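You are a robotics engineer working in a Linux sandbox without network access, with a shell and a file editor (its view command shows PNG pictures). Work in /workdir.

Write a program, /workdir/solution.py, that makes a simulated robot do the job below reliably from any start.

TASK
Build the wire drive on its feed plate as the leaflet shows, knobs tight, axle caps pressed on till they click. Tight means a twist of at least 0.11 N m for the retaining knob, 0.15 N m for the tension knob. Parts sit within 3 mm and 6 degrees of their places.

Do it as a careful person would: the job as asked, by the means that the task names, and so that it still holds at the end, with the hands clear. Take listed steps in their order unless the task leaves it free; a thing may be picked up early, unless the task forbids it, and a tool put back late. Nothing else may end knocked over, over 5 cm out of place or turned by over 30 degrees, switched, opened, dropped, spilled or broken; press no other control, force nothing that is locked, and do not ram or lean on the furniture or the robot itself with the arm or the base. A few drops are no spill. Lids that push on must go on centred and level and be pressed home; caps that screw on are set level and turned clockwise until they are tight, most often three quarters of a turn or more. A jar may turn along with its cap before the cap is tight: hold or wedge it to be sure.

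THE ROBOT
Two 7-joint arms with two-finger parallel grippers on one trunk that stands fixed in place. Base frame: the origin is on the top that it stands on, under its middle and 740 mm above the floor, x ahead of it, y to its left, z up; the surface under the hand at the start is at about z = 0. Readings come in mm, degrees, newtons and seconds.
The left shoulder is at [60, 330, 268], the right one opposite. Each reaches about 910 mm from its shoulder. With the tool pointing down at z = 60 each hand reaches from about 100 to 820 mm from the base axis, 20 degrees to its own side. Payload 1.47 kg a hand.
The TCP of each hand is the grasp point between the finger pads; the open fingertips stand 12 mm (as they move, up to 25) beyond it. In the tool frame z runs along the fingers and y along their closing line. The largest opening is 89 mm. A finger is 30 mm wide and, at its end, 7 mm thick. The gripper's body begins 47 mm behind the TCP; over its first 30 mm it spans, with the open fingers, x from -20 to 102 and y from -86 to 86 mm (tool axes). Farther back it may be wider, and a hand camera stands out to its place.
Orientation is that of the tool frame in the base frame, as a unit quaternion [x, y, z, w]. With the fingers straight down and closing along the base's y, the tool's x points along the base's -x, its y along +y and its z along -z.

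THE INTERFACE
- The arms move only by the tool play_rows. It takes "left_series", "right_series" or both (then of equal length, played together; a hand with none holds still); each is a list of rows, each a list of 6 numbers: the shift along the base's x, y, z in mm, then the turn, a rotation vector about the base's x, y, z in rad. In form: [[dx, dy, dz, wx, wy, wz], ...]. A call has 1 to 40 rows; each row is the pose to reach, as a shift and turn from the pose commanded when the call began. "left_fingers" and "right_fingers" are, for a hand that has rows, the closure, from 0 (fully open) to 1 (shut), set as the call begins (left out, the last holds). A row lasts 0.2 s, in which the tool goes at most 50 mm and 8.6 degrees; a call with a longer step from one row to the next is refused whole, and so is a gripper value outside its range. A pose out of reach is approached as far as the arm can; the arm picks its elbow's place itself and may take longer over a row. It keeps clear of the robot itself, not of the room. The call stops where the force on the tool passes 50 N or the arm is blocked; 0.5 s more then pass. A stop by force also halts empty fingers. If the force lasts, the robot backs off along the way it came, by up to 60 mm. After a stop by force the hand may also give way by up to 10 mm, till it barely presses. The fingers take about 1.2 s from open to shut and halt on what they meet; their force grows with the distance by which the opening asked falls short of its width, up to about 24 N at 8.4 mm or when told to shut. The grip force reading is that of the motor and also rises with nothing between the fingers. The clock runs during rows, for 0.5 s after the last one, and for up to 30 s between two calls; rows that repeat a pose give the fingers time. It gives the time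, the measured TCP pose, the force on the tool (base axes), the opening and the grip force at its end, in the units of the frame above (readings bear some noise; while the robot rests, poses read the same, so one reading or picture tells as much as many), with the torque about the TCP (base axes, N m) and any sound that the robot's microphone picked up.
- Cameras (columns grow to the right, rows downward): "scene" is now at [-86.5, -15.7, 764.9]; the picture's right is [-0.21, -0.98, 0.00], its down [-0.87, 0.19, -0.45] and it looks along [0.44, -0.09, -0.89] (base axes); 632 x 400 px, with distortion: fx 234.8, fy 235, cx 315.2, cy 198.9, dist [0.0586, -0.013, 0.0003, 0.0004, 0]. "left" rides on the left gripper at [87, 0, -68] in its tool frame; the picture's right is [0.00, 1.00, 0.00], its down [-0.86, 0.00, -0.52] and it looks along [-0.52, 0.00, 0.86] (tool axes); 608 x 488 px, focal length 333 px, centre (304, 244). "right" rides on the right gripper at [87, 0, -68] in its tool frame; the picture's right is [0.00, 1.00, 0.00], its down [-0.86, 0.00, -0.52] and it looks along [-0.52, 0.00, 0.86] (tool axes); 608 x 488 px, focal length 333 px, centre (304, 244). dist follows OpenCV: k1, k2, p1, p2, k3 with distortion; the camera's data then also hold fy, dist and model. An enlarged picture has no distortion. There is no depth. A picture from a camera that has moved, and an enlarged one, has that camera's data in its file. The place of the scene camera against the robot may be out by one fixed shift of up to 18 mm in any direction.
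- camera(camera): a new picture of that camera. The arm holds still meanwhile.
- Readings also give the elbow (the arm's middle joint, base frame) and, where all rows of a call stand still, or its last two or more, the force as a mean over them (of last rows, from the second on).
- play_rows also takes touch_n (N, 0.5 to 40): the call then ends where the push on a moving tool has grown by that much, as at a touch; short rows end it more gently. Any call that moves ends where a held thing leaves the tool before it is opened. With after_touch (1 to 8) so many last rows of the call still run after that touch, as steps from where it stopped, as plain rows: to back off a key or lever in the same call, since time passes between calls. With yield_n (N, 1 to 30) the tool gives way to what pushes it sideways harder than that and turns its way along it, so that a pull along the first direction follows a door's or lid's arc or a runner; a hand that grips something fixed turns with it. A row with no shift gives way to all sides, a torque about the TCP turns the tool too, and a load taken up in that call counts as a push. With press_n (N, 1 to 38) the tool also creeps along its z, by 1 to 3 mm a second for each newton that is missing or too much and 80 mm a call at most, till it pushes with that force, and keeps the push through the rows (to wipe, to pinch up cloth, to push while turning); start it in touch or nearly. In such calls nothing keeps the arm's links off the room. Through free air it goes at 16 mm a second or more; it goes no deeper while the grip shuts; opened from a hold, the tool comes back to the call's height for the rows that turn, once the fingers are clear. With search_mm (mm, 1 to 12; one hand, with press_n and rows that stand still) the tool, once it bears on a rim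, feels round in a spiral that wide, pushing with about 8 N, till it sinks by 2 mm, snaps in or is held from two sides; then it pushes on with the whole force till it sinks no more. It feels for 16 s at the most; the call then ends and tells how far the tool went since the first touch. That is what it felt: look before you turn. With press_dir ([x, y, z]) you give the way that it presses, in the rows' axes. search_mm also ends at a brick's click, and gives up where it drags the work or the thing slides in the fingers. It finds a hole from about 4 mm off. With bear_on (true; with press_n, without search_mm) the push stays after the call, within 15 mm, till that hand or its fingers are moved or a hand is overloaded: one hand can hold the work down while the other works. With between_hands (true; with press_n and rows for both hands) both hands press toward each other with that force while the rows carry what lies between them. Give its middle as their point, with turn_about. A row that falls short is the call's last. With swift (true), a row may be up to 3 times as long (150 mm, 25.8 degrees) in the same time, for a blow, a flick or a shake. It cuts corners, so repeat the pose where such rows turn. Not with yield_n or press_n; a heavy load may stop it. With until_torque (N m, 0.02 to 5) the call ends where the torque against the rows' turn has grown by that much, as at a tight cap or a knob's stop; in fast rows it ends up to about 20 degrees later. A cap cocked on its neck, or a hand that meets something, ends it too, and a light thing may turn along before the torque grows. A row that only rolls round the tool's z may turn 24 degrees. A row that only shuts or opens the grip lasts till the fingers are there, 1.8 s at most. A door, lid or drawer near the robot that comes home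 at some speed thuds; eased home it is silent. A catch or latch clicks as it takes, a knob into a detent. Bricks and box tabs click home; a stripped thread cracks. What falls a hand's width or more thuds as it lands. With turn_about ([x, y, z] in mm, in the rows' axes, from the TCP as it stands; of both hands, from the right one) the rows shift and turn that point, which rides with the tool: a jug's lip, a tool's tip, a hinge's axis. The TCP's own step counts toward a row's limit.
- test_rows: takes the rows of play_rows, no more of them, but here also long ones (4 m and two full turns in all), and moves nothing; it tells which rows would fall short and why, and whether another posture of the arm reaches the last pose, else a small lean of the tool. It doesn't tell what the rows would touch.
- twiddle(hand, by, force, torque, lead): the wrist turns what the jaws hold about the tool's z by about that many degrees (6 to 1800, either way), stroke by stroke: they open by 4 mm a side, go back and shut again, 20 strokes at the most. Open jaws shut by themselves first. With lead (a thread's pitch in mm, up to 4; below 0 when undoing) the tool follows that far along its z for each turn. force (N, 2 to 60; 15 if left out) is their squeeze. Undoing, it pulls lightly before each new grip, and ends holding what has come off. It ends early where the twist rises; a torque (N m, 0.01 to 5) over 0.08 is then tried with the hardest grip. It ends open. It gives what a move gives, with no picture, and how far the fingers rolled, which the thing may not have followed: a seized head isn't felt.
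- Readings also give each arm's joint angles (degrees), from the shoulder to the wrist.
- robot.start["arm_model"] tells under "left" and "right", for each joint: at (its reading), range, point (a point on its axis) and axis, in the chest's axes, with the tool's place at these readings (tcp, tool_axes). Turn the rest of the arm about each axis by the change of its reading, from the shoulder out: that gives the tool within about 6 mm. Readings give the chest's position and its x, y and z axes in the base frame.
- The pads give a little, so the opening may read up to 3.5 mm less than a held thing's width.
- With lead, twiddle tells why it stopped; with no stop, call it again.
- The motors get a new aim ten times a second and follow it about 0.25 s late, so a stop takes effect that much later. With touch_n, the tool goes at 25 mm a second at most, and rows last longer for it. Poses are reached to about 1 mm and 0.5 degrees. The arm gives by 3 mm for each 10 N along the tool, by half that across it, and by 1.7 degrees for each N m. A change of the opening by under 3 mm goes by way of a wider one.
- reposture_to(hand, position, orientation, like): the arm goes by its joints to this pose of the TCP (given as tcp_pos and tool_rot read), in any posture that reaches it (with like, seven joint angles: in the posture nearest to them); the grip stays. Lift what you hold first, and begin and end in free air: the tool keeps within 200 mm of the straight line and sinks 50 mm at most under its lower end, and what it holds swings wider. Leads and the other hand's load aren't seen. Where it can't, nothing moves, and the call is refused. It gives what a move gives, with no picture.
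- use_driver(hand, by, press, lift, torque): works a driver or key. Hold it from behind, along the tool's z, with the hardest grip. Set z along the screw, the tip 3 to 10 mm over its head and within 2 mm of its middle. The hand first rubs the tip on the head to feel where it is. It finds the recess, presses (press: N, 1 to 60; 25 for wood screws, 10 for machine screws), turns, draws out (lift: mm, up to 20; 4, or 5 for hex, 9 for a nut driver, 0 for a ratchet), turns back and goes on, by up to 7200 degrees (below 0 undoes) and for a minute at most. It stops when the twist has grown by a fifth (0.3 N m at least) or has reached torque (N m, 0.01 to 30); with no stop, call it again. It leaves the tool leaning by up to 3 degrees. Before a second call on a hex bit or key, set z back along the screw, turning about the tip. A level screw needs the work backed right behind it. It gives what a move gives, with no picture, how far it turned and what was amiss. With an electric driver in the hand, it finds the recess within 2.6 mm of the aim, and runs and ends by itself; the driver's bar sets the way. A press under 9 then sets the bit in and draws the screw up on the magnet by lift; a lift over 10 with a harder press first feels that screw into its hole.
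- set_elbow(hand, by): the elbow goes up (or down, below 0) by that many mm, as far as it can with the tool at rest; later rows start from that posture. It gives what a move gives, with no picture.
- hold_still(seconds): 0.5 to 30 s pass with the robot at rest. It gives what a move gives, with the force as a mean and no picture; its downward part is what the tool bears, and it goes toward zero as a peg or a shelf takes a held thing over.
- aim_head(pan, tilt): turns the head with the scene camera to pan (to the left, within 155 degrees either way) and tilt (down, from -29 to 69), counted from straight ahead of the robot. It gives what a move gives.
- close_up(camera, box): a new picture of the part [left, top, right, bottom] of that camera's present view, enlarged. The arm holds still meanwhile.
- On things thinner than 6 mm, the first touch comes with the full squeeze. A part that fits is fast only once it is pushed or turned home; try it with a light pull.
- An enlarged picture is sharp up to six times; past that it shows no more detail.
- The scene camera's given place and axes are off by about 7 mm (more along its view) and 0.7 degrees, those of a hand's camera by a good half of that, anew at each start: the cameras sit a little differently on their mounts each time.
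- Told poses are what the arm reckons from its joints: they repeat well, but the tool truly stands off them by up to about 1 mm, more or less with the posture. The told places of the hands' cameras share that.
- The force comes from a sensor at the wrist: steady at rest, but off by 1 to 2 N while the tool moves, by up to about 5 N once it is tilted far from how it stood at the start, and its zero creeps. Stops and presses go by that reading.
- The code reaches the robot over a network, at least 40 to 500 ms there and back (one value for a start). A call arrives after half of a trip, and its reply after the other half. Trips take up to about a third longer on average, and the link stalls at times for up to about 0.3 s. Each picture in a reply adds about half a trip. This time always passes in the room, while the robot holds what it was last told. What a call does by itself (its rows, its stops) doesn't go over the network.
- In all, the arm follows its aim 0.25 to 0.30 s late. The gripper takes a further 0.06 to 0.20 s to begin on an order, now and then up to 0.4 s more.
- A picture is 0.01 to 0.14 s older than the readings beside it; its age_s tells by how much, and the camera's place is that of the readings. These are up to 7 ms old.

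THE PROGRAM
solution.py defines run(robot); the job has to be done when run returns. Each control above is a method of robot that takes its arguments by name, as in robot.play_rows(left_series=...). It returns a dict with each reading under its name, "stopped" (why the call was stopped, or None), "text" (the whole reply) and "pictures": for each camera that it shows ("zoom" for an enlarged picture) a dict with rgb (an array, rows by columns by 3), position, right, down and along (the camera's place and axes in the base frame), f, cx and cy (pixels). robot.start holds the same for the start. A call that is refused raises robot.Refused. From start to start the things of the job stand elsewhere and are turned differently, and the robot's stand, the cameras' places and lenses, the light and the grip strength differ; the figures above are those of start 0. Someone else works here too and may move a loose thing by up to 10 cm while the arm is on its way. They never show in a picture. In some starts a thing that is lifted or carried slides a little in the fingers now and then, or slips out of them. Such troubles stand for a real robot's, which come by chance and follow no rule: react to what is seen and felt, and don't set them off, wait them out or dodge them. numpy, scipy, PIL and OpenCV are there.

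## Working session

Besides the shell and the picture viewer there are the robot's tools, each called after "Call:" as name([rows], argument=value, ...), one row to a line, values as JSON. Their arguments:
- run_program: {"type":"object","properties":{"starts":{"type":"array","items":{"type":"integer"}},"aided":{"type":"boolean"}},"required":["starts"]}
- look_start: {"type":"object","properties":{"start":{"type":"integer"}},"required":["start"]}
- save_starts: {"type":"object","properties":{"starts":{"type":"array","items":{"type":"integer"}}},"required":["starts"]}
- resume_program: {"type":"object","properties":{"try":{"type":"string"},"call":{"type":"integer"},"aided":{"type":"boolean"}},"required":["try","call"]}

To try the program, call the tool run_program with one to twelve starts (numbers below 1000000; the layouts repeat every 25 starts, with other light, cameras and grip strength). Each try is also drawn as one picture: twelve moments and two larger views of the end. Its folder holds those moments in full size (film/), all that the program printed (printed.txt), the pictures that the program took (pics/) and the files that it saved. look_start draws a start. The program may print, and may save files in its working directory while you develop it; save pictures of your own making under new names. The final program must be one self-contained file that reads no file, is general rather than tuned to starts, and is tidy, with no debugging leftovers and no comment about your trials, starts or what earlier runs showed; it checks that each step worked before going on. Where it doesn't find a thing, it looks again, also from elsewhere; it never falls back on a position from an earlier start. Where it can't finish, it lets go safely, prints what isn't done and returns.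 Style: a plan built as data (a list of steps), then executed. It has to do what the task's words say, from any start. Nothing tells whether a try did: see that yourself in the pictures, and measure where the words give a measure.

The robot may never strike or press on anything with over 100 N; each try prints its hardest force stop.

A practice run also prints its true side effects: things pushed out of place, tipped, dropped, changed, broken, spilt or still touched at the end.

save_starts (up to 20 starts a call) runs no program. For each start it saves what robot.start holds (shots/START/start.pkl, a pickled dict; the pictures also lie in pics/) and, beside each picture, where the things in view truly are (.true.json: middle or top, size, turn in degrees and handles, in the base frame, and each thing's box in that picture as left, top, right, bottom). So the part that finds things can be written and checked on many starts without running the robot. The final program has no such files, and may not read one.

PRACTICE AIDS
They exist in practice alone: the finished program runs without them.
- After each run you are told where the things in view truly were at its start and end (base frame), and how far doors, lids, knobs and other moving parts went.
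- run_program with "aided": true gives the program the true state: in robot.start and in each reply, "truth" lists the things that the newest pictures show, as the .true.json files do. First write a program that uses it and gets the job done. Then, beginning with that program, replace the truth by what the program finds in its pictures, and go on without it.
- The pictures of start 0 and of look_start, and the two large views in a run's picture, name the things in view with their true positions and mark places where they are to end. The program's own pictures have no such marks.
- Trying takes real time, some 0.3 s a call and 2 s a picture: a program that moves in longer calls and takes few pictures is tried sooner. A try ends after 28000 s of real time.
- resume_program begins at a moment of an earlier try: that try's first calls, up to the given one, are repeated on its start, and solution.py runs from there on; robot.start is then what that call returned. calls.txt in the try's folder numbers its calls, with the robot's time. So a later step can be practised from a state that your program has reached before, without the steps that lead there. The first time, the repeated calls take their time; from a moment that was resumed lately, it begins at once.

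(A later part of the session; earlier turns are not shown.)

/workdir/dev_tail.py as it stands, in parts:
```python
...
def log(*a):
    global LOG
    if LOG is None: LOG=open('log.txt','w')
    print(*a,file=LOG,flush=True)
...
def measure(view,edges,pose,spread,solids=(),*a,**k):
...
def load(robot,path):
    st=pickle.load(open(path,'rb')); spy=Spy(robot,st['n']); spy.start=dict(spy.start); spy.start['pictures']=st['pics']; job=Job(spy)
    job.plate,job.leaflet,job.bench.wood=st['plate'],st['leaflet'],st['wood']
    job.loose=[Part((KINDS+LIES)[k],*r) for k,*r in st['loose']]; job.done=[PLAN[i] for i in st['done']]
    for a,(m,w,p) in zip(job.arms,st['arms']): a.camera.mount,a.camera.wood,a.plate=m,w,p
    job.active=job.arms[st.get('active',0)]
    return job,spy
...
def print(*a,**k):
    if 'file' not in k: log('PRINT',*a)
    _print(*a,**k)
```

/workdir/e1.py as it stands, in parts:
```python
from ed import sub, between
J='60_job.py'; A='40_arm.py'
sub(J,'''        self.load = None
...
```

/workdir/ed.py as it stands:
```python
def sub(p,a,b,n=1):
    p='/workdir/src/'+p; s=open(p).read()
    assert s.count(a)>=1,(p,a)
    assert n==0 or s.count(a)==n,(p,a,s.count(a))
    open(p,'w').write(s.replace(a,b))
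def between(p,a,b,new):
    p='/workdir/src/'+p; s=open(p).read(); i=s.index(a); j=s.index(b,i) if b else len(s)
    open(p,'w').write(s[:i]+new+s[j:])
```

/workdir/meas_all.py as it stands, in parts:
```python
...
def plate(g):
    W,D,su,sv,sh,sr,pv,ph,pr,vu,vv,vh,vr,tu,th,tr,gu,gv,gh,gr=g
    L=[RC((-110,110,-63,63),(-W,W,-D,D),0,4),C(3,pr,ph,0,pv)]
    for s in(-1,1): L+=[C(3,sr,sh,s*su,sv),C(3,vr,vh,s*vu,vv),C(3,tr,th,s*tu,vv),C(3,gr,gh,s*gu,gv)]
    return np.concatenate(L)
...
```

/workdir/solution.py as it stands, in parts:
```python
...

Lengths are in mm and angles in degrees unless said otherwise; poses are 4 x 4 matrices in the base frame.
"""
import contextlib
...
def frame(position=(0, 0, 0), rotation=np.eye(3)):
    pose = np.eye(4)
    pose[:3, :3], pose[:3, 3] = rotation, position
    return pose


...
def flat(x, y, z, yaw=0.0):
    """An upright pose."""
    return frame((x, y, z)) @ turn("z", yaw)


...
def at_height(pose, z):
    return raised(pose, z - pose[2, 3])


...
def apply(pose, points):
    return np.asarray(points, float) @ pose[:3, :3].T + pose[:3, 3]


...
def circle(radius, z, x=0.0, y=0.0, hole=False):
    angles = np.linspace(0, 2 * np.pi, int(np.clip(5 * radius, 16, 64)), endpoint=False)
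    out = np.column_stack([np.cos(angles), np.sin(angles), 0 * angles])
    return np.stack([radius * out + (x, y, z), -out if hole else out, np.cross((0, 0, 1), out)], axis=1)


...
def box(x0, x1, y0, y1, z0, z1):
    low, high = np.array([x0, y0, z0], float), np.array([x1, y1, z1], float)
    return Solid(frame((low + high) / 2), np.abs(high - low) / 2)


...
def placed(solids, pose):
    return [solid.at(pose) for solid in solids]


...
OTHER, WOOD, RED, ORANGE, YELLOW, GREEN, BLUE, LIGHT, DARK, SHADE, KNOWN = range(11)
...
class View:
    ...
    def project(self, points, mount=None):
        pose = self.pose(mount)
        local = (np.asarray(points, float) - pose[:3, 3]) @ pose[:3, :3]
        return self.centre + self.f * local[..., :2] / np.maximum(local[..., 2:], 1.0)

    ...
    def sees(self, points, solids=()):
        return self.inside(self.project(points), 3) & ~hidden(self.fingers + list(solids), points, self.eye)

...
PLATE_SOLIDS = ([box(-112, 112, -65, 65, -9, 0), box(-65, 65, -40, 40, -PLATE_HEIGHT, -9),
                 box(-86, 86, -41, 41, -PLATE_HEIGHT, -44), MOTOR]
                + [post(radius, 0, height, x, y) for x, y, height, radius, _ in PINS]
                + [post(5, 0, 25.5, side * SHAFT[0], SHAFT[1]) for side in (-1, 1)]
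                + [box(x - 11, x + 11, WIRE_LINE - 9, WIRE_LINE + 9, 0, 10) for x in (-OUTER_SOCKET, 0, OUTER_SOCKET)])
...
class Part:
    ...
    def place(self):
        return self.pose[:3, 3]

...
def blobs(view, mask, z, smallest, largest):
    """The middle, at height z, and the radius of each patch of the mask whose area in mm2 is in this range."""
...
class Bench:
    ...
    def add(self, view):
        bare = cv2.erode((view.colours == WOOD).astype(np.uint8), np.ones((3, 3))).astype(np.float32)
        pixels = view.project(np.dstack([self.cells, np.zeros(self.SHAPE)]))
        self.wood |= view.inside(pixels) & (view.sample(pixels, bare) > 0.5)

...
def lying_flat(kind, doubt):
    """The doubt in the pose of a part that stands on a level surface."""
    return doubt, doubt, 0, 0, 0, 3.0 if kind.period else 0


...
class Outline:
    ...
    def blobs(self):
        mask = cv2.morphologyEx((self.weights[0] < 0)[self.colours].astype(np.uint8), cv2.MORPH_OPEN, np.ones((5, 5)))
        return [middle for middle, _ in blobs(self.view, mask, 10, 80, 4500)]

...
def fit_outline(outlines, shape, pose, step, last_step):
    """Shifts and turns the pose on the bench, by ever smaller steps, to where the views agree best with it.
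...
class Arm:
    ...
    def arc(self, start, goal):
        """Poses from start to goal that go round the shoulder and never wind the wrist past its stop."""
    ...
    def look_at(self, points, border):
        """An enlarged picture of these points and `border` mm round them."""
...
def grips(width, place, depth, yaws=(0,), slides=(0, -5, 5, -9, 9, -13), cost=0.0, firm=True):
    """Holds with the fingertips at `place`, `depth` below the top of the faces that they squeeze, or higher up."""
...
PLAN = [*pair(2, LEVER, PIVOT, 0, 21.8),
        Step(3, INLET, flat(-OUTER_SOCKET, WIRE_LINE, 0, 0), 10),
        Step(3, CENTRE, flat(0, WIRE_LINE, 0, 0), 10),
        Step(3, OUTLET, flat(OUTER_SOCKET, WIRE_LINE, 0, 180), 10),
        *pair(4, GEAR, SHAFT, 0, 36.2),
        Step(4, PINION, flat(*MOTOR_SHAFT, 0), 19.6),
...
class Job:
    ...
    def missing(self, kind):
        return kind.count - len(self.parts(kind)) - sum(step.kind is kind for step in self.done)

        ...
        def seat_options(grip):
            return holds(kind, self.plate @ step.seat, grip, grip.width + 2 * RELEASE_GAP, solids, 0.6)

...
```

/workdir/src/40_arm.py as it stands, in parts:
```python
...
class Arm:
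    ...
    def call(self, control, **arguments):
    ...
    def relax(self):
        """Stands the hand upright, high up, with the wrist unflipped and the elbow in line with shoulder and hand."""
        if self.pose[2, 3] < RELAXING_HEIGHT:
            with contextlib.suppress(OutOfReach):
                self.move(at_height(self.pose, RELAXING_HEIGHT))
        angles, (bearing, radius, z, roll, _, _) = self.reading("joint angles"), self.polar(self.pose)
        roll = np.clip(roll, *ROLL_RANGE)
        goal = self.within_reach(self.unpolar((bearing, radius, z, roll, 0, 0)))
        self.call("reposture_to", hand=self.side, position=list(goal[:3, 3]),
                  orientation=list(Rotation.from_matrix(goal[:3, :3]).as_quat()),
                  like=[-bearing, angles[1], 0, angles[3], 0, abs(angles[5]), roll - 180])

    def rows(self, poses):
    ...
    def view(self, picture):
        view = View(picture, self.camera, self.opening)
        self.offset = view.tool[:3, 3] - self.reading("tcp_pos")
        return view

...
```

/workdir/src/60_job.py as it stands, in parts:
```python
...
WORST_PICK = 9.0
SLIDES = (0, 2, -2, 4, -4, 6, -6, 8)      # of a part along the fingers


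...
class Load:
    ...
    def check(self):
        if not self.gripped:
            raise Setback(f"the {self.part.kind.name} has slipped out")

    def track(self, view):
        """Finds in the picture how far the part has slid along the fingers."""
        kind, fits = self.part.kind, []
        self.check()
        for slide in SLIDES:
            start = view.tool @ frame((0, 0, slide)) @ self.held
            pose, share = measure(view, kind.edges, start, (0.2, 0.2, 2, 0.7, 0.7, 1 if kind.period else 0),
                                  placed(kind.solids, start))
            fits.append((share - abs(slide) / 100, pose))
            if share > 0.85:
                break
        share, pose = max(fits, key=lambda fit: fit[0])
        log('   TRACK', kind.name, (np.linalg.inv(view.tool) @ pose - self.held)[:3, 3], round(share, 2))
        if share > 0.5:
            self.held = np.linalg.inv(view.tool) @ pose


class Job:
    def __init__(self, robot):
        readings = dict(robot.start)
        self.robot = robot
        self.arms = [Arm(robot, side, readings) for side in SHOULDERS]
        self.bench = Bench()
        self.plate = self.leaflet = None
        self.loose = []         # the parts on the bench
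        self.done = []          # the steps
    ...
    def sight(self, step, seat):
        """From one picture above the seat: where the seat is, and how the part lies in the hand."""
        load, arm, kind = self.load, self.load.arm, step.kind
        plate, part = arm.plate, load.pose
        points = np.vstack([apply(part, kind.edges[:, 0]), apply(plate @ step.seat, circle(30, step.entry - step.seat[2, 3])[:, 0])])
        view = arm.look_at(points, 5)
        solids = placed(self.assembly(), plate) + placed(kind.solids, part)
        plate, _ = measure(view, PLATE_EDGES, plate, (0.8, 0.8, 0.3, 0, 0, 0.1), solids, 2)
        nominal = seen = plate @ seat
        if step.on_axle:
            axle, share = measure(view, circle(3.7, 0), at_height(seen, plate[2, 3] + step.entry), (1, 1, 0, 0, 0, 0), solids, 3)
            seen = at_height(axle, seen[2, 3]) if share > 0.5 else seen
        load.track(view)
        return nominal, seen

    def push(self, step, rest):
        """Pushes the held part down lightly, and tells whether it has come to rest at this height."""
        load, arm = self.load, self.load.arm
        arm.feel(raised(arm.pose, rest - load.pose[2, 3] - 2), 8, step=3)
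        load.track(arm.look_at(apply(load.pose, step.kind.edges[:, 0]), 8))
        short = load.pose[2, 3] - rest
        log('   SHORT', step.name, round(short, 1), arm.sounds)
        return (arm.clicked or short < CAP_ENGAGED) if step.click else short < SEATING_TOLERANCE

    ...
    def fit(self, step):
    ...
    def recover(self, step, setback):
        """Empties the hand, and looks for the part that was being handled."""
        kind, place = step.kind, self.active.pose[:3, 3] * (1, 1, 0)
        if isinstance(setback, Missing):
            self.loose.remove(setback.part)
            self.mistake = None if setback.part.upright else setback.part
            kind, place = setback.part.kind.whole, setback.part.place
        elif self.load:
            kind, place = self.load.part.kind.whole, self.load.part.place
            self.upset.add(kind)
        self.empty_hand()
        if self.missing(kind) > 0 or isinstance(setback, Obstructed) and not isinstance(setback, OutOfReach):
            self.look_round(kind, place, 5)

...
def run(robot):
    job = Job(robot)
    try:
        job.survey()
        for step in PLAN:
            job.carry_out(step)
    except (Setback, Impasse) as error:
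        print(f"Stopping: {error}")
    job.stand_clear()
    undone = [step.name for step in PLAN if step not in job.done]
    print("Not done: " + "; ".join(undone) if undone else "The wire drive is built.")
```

View /workdir/v/m.png

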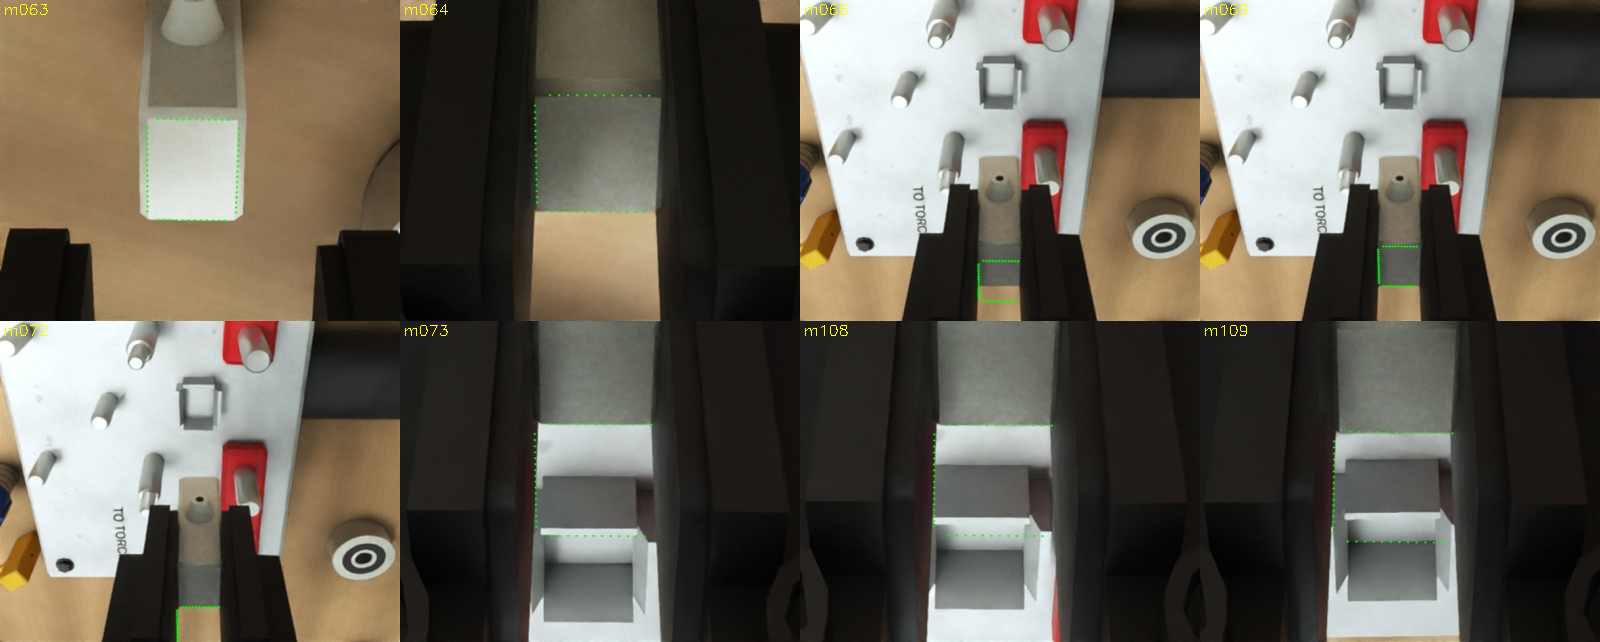

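```bash
cd /workdir && python3 - <<'EOF'
from ed import sub, between
J='60_job.py'; A='40_arm.py'
between(J,'''    def track(self, view):''','''class Job:''','''    def track(self, view, slides):
        """Finds in the picture which of these slides along the fingers the part has made."""
        kind, fits, in_view = self.part.kind, [], []
        self.check()
        for slide in slides:
            start = view.tool @ frame((0, 0, slide)) @ self.held
            solids = placed(kind.solids, start)
            pose, share = measure(view, kind.edges, start, (0.2, 0.2, 2, 0.7, 0.7, 1 if kind.period else 0), solids)
            in_view.append(view.sees(apply(start, kind.edges[:, 0]), solids).sum())
            fits.append((share * min(1.0, in_view[-1] / max(in_view[0], 1)) - abs(slide) / 100, pose))
            if fits[-1][0] > 0.85:
                break
        share, pose = max(fits, key=lambda fit: fit[0])
        log('   TRACK', kind.name, (np.linalg.inv(view.tool) @ pose - self.held)[:3, 3], round(share, 2))
        if share > 0.5:
            self.held = np.linalg.inv(view.tool) @ pose


''')
sub(J,'''SLIDES = (0, 2, -2, 4, -4, 6, -6, 8)      # of a part along the fingers
''','''CARRIED_SLIDES = (0, 2, 4, -2, 6, 8)       # of a part along the fingers, under its weight
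PUSHED_SLIDES = (0, -2, 2, -4, 4, -6)      # and as it is pushed home
''')
sub(J,'''        load.track(view)
''','''        load.track(view, CARRIED_SLIDES)
''')
sub(J,'''step.kind.edges[:, 0]), 8))
        short''','''step.kind.edges[:, 0]), 8), PUSHED_SLIDES)
        short''')
sub(A,'''        self.call("reposture_to", hand=self.side, position=list(goal[:3, 3]),
                  orientation=list(Rotation.from_matrix(goal[:3, :3]).as_quat()),
                  like=[-bearing, angles[1], 0, angles[3], 0, abs(angles[5]), roll - 180])
''','''        with contextlib.suppress(OutOfReach):
            self.call("reposture_to", hand=self.side, position=list(goal[:3, 3]),
                      orientation=list(Rotation.from_matrix(goal[:3, :3]).as_quat()),
                      like=[-bearing, angles[1], 0, angles[3], 0, abs(angles[5]), roll - 180])
''')
sub(J,'''    except (Setback, Impasse) as error:
        print(f"Stopping''','''    except (Setback, Impasse, robot.Refused) as error:
        print(f"Stopping''')
EOF
cat > build.sh <<'EOF'
#!/bin/bash
cd /workdir
if [ "$1" = dev ]; then cat src/*.py dev_tail.py ${2:-dev_main.py} > solution.py; else cat src/*.py | grep -v "^ *log(" > solution.py; fi
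python3 -m py_compile solution.py && wc -l solution.py
EOF
grep -h "TRACK" runs/045_start*/log.txt | sed -E 's/[][]/ /g' | awk '{z=$(NF-1); if (z>1.5||z<-1.5) print}' | head -30; grep -h "SHORT" runs/045_start*/log.txt | sed -E 's/ \[.*//' | awk '{v=$NF; k=$4" "$5; n[k]++; if(!(k in mx)||v>mx[k])mx[k]=v; if(!(k in mn)||v<mn[k])mn[k]=v} END{for(k in n) print k,n[k],mn[k],mx[k]}'; grep -h SEATED runs/045_start*/log.txt | awk '{print $NF}' | sort -n | head -8 | tr '\n' ' '; grep -h PRESSED runs/045_start*/log.txt
```

```text
   TRACK pressure lever  -0.04 -0.02  1.99  0.87
   TRACK centre guide  -0.01  0.03 -7.43  0.84
   TRACK centre guide  -0.06  0.04 -2.77  0.69
   TRACK centre guide  -0.01 -0.1   1.86  0.69
   TRACK outlet guide   0.23 -0.13  1.89  0.98
   TRACK axle cap   0.03 -0.02  2.4   1.0
   TRACK pressure lever  -0.01 -0.05  1.92  0.68
   TRACK inlet guide   0.33 -0.    2.45  0.96
   TRACK axle cap  -0.03 -0.04 -2.52  0.98
   TRACK inlet guide   0.24 -0.15  3.82  0.98
   TRACK centre guide  -0.   -0.19  3.83  0.93
   TRACK drive roller  -0.03 -0.02  3.35  0.91
   TRACK gear guard  -0.62 -0.19  1.55  0.92
pressure roller 20 -0.3 0.3
gear guard 11 -0.4 15.9
retaining knob 22 -0.1 4.1
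motor pinion 10 -1.1 1.2
pressure lever 20 -0.7 1.6
drive roller 20 -0.1 1.1
axle cap 20 -0.9 0.0
centre guide 15 -0.3 13.2
inlet guide 12 -0.0 8.1
tension knob 22 -0.7 6.1
carrier gear 22 -0.4 25.5
outlet guide 10 -0.5 0.4
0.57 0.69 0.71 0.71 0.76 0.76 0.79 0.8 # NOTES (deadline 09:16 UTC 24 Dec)
```

```bash
cd /workdir
./build.sh && python3 -m pyflakes solution.py 2>&1 | head; python3 - <<'EOF'
import ast,re,collections
s=open('/workdir/solution.py').read(); t=ast.parse(s)
words=collections.Counter(re.findall(r'[A-Za-z_]\w*',s))
defs=set()
for n in ast.walk(t):
    if isinstance(n,(ast.FunctionDef,ast.ClassDef)): defs.add(n.name)
    if isinstance(n,ast.Name) and isinstance(n.ctx,ast.Store): defs.add(n.id)
    if isinstance(n,ast.Attribute) and isinstance(n.ctx,ast.Store): defs.add(n.attr)
print('once:',[d for d in defs if words[d]<2])
for f in ast.walk(t):
    if isinstance(f,ast.FunctionDef):
        st={n.id for n in ast.walk(f) if isinstance(n,ast.Name) and isinstance(n.ctx,ast.Store)}|{a.arg for a in f.args.args}
        ld={n.id for n in ast.walk(f) if isinstance(n,ast.Name) and isinstance(n.ctx,ast.Load)}
        if st-ld-{'_','self'}: print(f.name,st-ld)
L=s.split('\n'); print(len([l for l in L if len(l)>120]),max(map(len,L)))
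for i,l in enumerate(L):
    if len(l)>120: print(i+1,len(l),l.strip()[:200])
EOF
```

```text
2038 solution.py
python3.13: No module named pyflakes
once: ['run', '__post_init__']
25 143
190 125 for low, high, thick, wide in ((0, 11, 7, 16), (11, 42, 14, 16), (42, 52, 22, 16), (52, 62, 37, 9), (62, 90, 58, 9)):
224 122 YELLOW: (hue > -112) & (hue <= -61) & ((strength > 0.64) | ((strength > 0.2) & (light > 0.2) & (hue < -74))),
310 124 pixels, outward, along = view.project([edges[:, 0] + step for step in (0, 0.1 * edges[:, 1], 0.1 * edges[:, 2])], mount)
381 123 """Slides the edges, in each of the poses, over the picture by up to `radius` mm. Gives the best pose and its score."""
479 131 [(grid(-18, 18, -4, 4, 30), {YELLOW: 1, LIGHT: 0.6})], [box(-42, 42, -10, 10, 0, 30), box(-12, 12, 10, 38, 27, 29.5)])
676 129 for middle, radius in blobs(view, (view.colours == colour) & free, top[2], 0.2 * size.prod(), 6 * size.prod() + 900):
706 143 view = max(views, key=lambda view: view.scale(part.place) * view.sees(apply(part.pose, part.kind.edges[:, 0]), solids).mean() ** 2)
707 123 pose, share = measure(view, part.kind.edges, part.pose, lying_flat(part.kind, 2), solids, 3, (-4, -2, 0, 2, 4))
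748 121 pose, share = measure(view, model, pose, (4, 4, 4, 0.7, 0.7, 1), placed(PLATE_SOLIDS, pose), reaches=reaches)
760 125 [(view.project(apply(plate_of(x), marks), x[:6]) - pixels).ravel() for view, _, pixels in sightings] + [x / spread]),
829 122 """The area in mm2 that speaks for this pose less that against it, and the area of the outline that is in view."""
835 124 low, high = np.clip([pixels.min(0) - 3 * scale, pixels.max(0) + 3 * scale], 0, self.colours.shape[::-1]).astype(int)
842 127 counts = np.bincount((labels * (KNOWN + 1) + colours).ravel(), minlength=self.weights.size).reshape(self.weights.shape)
887 122 return fit_outline(outlines, shape, flat(*place[:2], 0, yaw) @ frame(shape.middle * (-1, -1, 0)), step, last_step)
1036 126 return np.array([self.sign * bearing, np.hypot(x, y), pose[2, 3], self.sign * (yaw - bearing) % 360, side_lean, lean])
1061 127 cost += np.inf if apart < 8 and turned < 15 else np.exp(-(apart / 40) ** 2) * (1 + 4 * np.exp(-(turned / 45) ** 2))
1113 121 path = [pose for a, b in zip(stops, stops[1:]) if not np.allclose(a, b) for pose in self.arc(a, b)] or [goal]
1266 122 + [grip for x in (3, -12, -26, 32) for grip in grips(20, (x, 0, 2), 8, (0, 180), slides=(0, -9), cost=1)]
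1381 121 return [Step(picture, kind, flat(side * place[0], place[1], z, 90 + 90 * side), entry, **finish) for side in (-1, 1)]
1503 129 if self.missing(part.kind) > 0 and all(other.kind is not part.kind and other.score < part.score for other in rivals):
1675 131 options = [arm.easiest(poses) for poses in (pick_options(part, grip), seat_options(grip)) if poses is not None]
1742 125 shifts = [flat(0, 0, 1.5, angle) @ (length, 0, 0, 1) for length in (5, 9, 14, 20) for angle in range(0, 360, 20)]
1759 125 """Poses of the tool that set the held part on a free place, where a fallen one can be turned; each with its cost."""
1860 133 points = np.vstack([apply(part, kind.edges[:, 0]), apply(plate @ step.seat, circle(30, step.entry - step.seat[2, 3])[:, 0])])
1866 129 axle, share = measure(view, circle(3.7, 0), at_height(seen, plate[2, 3] + step.entry), (1, 1, 0, 0, 0, 0), solids, 3)
```

```bash
cd /workdir && cp solution.py /tmp/before.py && python3 - <<'EOF'
import glob
def rep(a,b):
    hits=[p for p in glob.glob('/workdir/src/*.py') if a in open(p).read()]
    assert len(hits)==1,(a,hits)
    s=open(hits[0]).read(); assert s.count(a)==1,a
    open(hits[0],'w').write(s.replace(a,b))
def brk(before,after,indent):
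    rep(before+' '+after, before+'\n'+' '*indent+after)
brk('(42, 52, 22, 16),','(52, 62, 37, 9), (62, 90, 58, 9)):',39)
rep('''YELLOW: (hue > -112) & (hue <= -61) & ((strength > 0.64) | ((strength > 0.2) & (light > 0.2) & (hue < -74))),''',
    '''YELLOW: ((hue > -112) & (hue <= -61)
                      & ((strength > 0.64) | ((strength > 0.2) & (light > 0.2) & (hue < -74)))),''')
rep('''    pixels, outward, along = view.project([edges[:, 0] + step for step in (0, 0.1 * edges[:, 1], 0.1 * edges[:, 2])], mount)''',
    '''    points = [edges[:, 0] + step for step in (0, 0.1 * edges[:, 1], 0.1 * edges[:, 2])]
    pixels, outward, along = view.project(points, mount)''')
rep('by up to `radius` mm. Gives the best pose and its score.','by up to `radius` mm. Gives the best and its score.')
brk('{YELLOW: 1, LIGHT: 0.6})],','[box(-42, 42',13)
rep('''            for middle, radius in blobs(view, (view.colours == colour) & free, top[2], 0.2 * size.prod(), 6 * size.prod() + 900):''',
    '''            mask = (view.colours == colour) & free
            for middle, radius in blobs(view, mask, top[2], 0.2 * size.prod(), 6 * size.prod() + 900):''')
rep('''view.sees(apply(part.pose, part.kind.edges[:, 0]), solids).mean() ** 2)''','''view.sees(part.marks, solids).mean() ** 2)''')
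brk('lying_flat(part.kind, 2), solids,','3, (-4, -2, 0, 2, 4))',34)
brk('placed(PLATE_SOLIDS, pose),','reaches=reaches)',34)
brk('for view, _, pixels in sightings]','+ [x / spread]),',8)
rep('and the area of the outline that is in view.','and that of its outline in view.')
rep('''        low, high = np.clip([pixels.min(0) - 3 * scale, pixels.max(0) + 3 * scale], 0, self.colours.shape[::-1]).astype(int)''',
    '''        window = [pixels.min(0) - 3 * scale, pixels.max(0) + 3 * scale]
        low, high = np.clip(window, 0, self.colours.shape[::-1]).astype(int)''')
rep('''minlength=self.weights.size).reshape(self.weights.shape)''','''minlength=self.weights.size)
        counts = counts.reshape(self.weights.shape)''')
rep('''        return fit_outline(outlines, shape, flat(*place[:2], 0, yaw) @ frame(shape.middle * (-1, -1, 0)), step, last_step)''',
    '''        pose = flat(*place[:2], 0, yaw) @ frame(shape.middle * (-1, -1, 0))
        return fit_outline(outlines, shape, pose, step, last_step)''')
rep('''        return np.array([self.sign * bearing, np.hypot(x, y), pose[2, 3], self.sign * (yaw - bearing) % 360, side_lean, lean])''',
    '''        roll = self.sign * (yaw - bearing) % 360
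        return np.array([self.sign * bearing, np.hypot(x, y), pose[2, 3], roll, side_lean, lean])''')
rep('''            cost += np.inf if apart < 8 and turned < 15 else np.exp(-(apart / 40) ** 2) * (1 + 4 * np.exp(-(turned / 45) ** 2))''',
    '''            likeness = np.exp(-(apart / 40) ** 2) * (1 + 4 * np.exp(-(turned / 45) ** 2))
            cost += np.inf if apart < 8 and turned < 15 else likeness''')
brk('if not np.allclose(a, b)','for pose in self.arc(a, b)] or [goal]',20)
brk('for x in (3, -12, -26, 32)','for grip in grips(20, (x, 0, 2), 8',20)
brk('entry, **finish)','for side in (-1, 1)]',12)
rep('''            if self.missing(part.kind) > 0 and all(other.kind is not part.kind and other.score < part.score for other in rivals):''',
    '''            likelier = all(other.kind is not part.kind and other.score < part.score for other in rivals)
            if likelier and self.missing(part.kind) > 0:''')
brk('(pick_options(part, grip), seat_options(grip))','if poses is not None]',31)
brk('@ (length, 0, 0, 1)','for length in (5, 9, 14, 20)',22)
rep('Poses of the tool that set the held part on a free place, where a fallen one can be turned; each with its cost.','Tool poses, with their costs, that set the held part on a free place where a fallen one can be turned.')
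rep('''        points = np.vstack([apply(part, kind.edges[:, 0]), apply(plate @ step.seat, circle(30, step.entry - step.seat[2, 3])[:, 0])])
        view = arm.look_at(points, 5)''','''        mouth = apply(plate @ step.seat, circle(30, step.entry - step.seat[2, 3])[:, 0])
        view = arm.look_at(np.vstack([apply(part, kind.edges[:, 0]), mouth]), 5)''')
rep('''            axle, share = measure(view, circle(3.7, 0), at_height(seen, plate[2, 3] + step.entry), (1, 1, 0, 0, 0, 0), solids, 3)''',
    '''            axle = at_height(seen, plate[2, 3] + step.entry)
            axle, share = measure(view, circle(3.7, 0), axle, (1, 1, 0, 0, 0, 0), solids, 3)''')
rep('''
Lengths are in mm''','''
PLAN lists the steps and Job carries them out. The hand cameras are first set on the feed plate and find the parts on
the bench. Each part is then picked up, sighted above its seat, lowered by feel, tightened or pressed where the step
asks for it, and checked. A part that has been moved or has slipped is looked for again and, if need be, stood up.

Lengths are in mm''')
EOF
./build.sh && awk 'length>120{print FILENAME": "NR": "length}' solution.py; diff /tmp/before.py solution.py | grep -c '^>' ; sed -n '/^class Job/,$p' solution.py | sed -n '115,215p'
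```

```text
2062 solution.py
50
        for kind in KINDS:
            self.search(kind, kind.count, (1,))

    def calibrate(self, arm):
        """Learns the camera's mount and the plate's place from views all round the plate, and gives these views."""
        views = []
        for view in self.views_from(arm, [arm.over(self.plate[:3, 3], 115, *stop) for stop in CALIBRATION_STOPS]):
            views.append(view)
            if len(views) >= 4 and (result := calibrate(views, self.plate)):
                arm.camera.mount, arm.plate = result
                self.plate = arm.plate
                break
        return views

    def working_arms(self):
        return [arm for arm in self.arms if arm.plate is not None]

    def lookouts(self, arm, place):
        """Poses from which this arm's camera sees the bench round this place."""
        bearing, radius = arm.polar(frame(place) @ DOWN)[:2]
        for roll in sorted((60, 180, 300), key=lambda roll: abs(roll - arm.polar(arm.pose)[3])):
            pose = arm.within_reach(arm.unpolar((bearing, radius, 230, roll, 0, 15)))
            for length in (0, 70, 140):
                if arm.gap([arm.backed(pose, length)], self.tall_solids(arm), FULL_OPENING) > 15:
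                    if np.linalg.norm(arm.backed(pose, length)[:2, 3] - place[:2]) < 170:
                        yield arm.backed(pose, length)
                    break

    def handiest_arms(self, place):
        return sorted(self.working_arms(), key=lambda arm: arm.parked * 200 + np.linalg.norm(arm.shoulder - place[:2]))

    def parts(self, kind):
        return [part for part in self.loose if part.kind.whole is kind]

    def missing(self, kind):
        return kind.count - len(self.parts(kind)) - sum(step.kind is kind for step in self.done)

    def close_views(self, place):
        """Enlarged views of this place on the bench from different sides."""
        for rolls, arm in itertools.product(((60, 180, 300), (240, 120)), self.handiest_arms(place)):
            poses = [pose for pose in (arm.over(place, 150, roll, 60) for roll in rolls)
                     if arm.gap([pose], self.tall_solids(arm), FULL_OPENING) > 10
                     and np.linalg.norm(pose[:2, 3] - 60 * pose[:2, 0] - place[:2]) < 50]
            views = self.views_from(arm, poses, place + ring(60, 10))
            yield from (view for view in views if view.sees(place + ring(15, 10), self.fixed_solids()).mean() > 0.5)

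    def examine(self, kind, place, guess=None):
        """Finds out how the part near this place lies. A guess that it is upright stands unless it is disproved."""
        self.loose = [part for part in self.loose if part is not guess]
        views = list(itertools.islice(self.close_views(place * (1, 1, 0)), 3))
        part = identify(views, kind, place, self.solids(), self.mistake) if views else None
        if guess and guess.upright and guess.score and (not part or part.upright):
            part = guess
        if part:
            orient(part, views, self.solids())
            self.loose.append(part)
        return part

    def look_round(self, kind, place, tries):
        """Looks at the bench round this place from several sides, until the parts of this kind are accounted for."""
        thorough = tries > 1 or kind in self.upset
        for arm in self.handiest_arms(place):
            for view in self.views_from(arm, self.lookouts(arm, place)):
                known = list(self.loose)
                self.bench.add(view)
                self.take_stock([view])
                for part in [part for part in self.loose if part not in known and part.kind in self.upset]:
                    self.examine(part.kind, part.middle, part)
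                for spot in Outline(view, kind, self.solids()).blobs() if thorough else ():
                    if self.missing(kind) > 0 and self.in_region(spot) and identify([view], kind, spot, self.solids()):
                        self.examine(kind, spot)
                tries -= 1
                if not tries or (self.missing(kind) <= 0 and all(part.oriented for part in self.parts(kind))):
                    return

    def search(self, kind, count, rounds):
        """Searches the bench until so many loose parts of this kind are known; each round takes its number of looks."""
        places = apply(self.plate, [(x, 0, -PLATE_HEIGHT) for x in (0, 220, -220, 440, -440)])
        for tries, place, x in itertools.product(rounds, places, (170, 470)):
            if len(self.parts(kind)) < count:
                self.look_round(kind, np.array([x, place[1], 0]), tries)

    def stock(self, kind):
        """The loose parts of this kind, with a new look where there is none or it is unclear how one points."""
        for part in self.parts(kind):
            if not part.oriented:
                self.look_round(kind, part.place, 5)
        self.search(kind, 1, (1, 3))
        if not self.parts(kind):
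            raise Impasse(f"no {kind.name} was found")
        return self.parts(kind)

    # -------- choosing a hold

    def choose(self, parts, grips, seat_options=None):
        """The arm, part, grip and the tool's poses at the bench and at the seat that leave the most room. Or None."""
        worst = WORST_PICK if seat_options else np.inf
        seat_options = functools.cache(seat_options or (lambda grip: None))
        pick_options = functools.cache(
            lambda part, grip: holds(part.kind, part.pose, grip, grip.opening, self.solids(part) + KEEP_OUT, 1.5))
        for _ in range(15):
```

```bash
cd /workdir && python3 - <<'EOF'
from ed import sub
sub('60_job.py','''            kind, place = self.load.part.kind.whole, self.load.part.place
            self.upset.add(kind)
''','''            kind, place = self.load.part.kind.whole, self.load.part.place
        self.upset.add(kind)
''')
EOF
./build.sh && grep -n "log(\|open(\|pickle\|pose_text" solution.py; rm -rf src_bak6; cp -r src src_bak6; cp solution.py final_v1.py; md5sum solution.py
```

```text
2062 solution.py
219:    red, green, blue = cv2.split(np.log(image + 8))
711:        part.score = (1 + 0.1 * np.log(len(part.kind.edges) / 40)) * sum(scores) / (len(scores) + 0.15)
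828:        shade = (view.colours == WOOD) & (np.log(view.smooth[..., 1] + 8) < view.camera.wood[2] - 1.1)
88700bd1ddc12f77c1dd8d8c4e02ac63  solution.py
```

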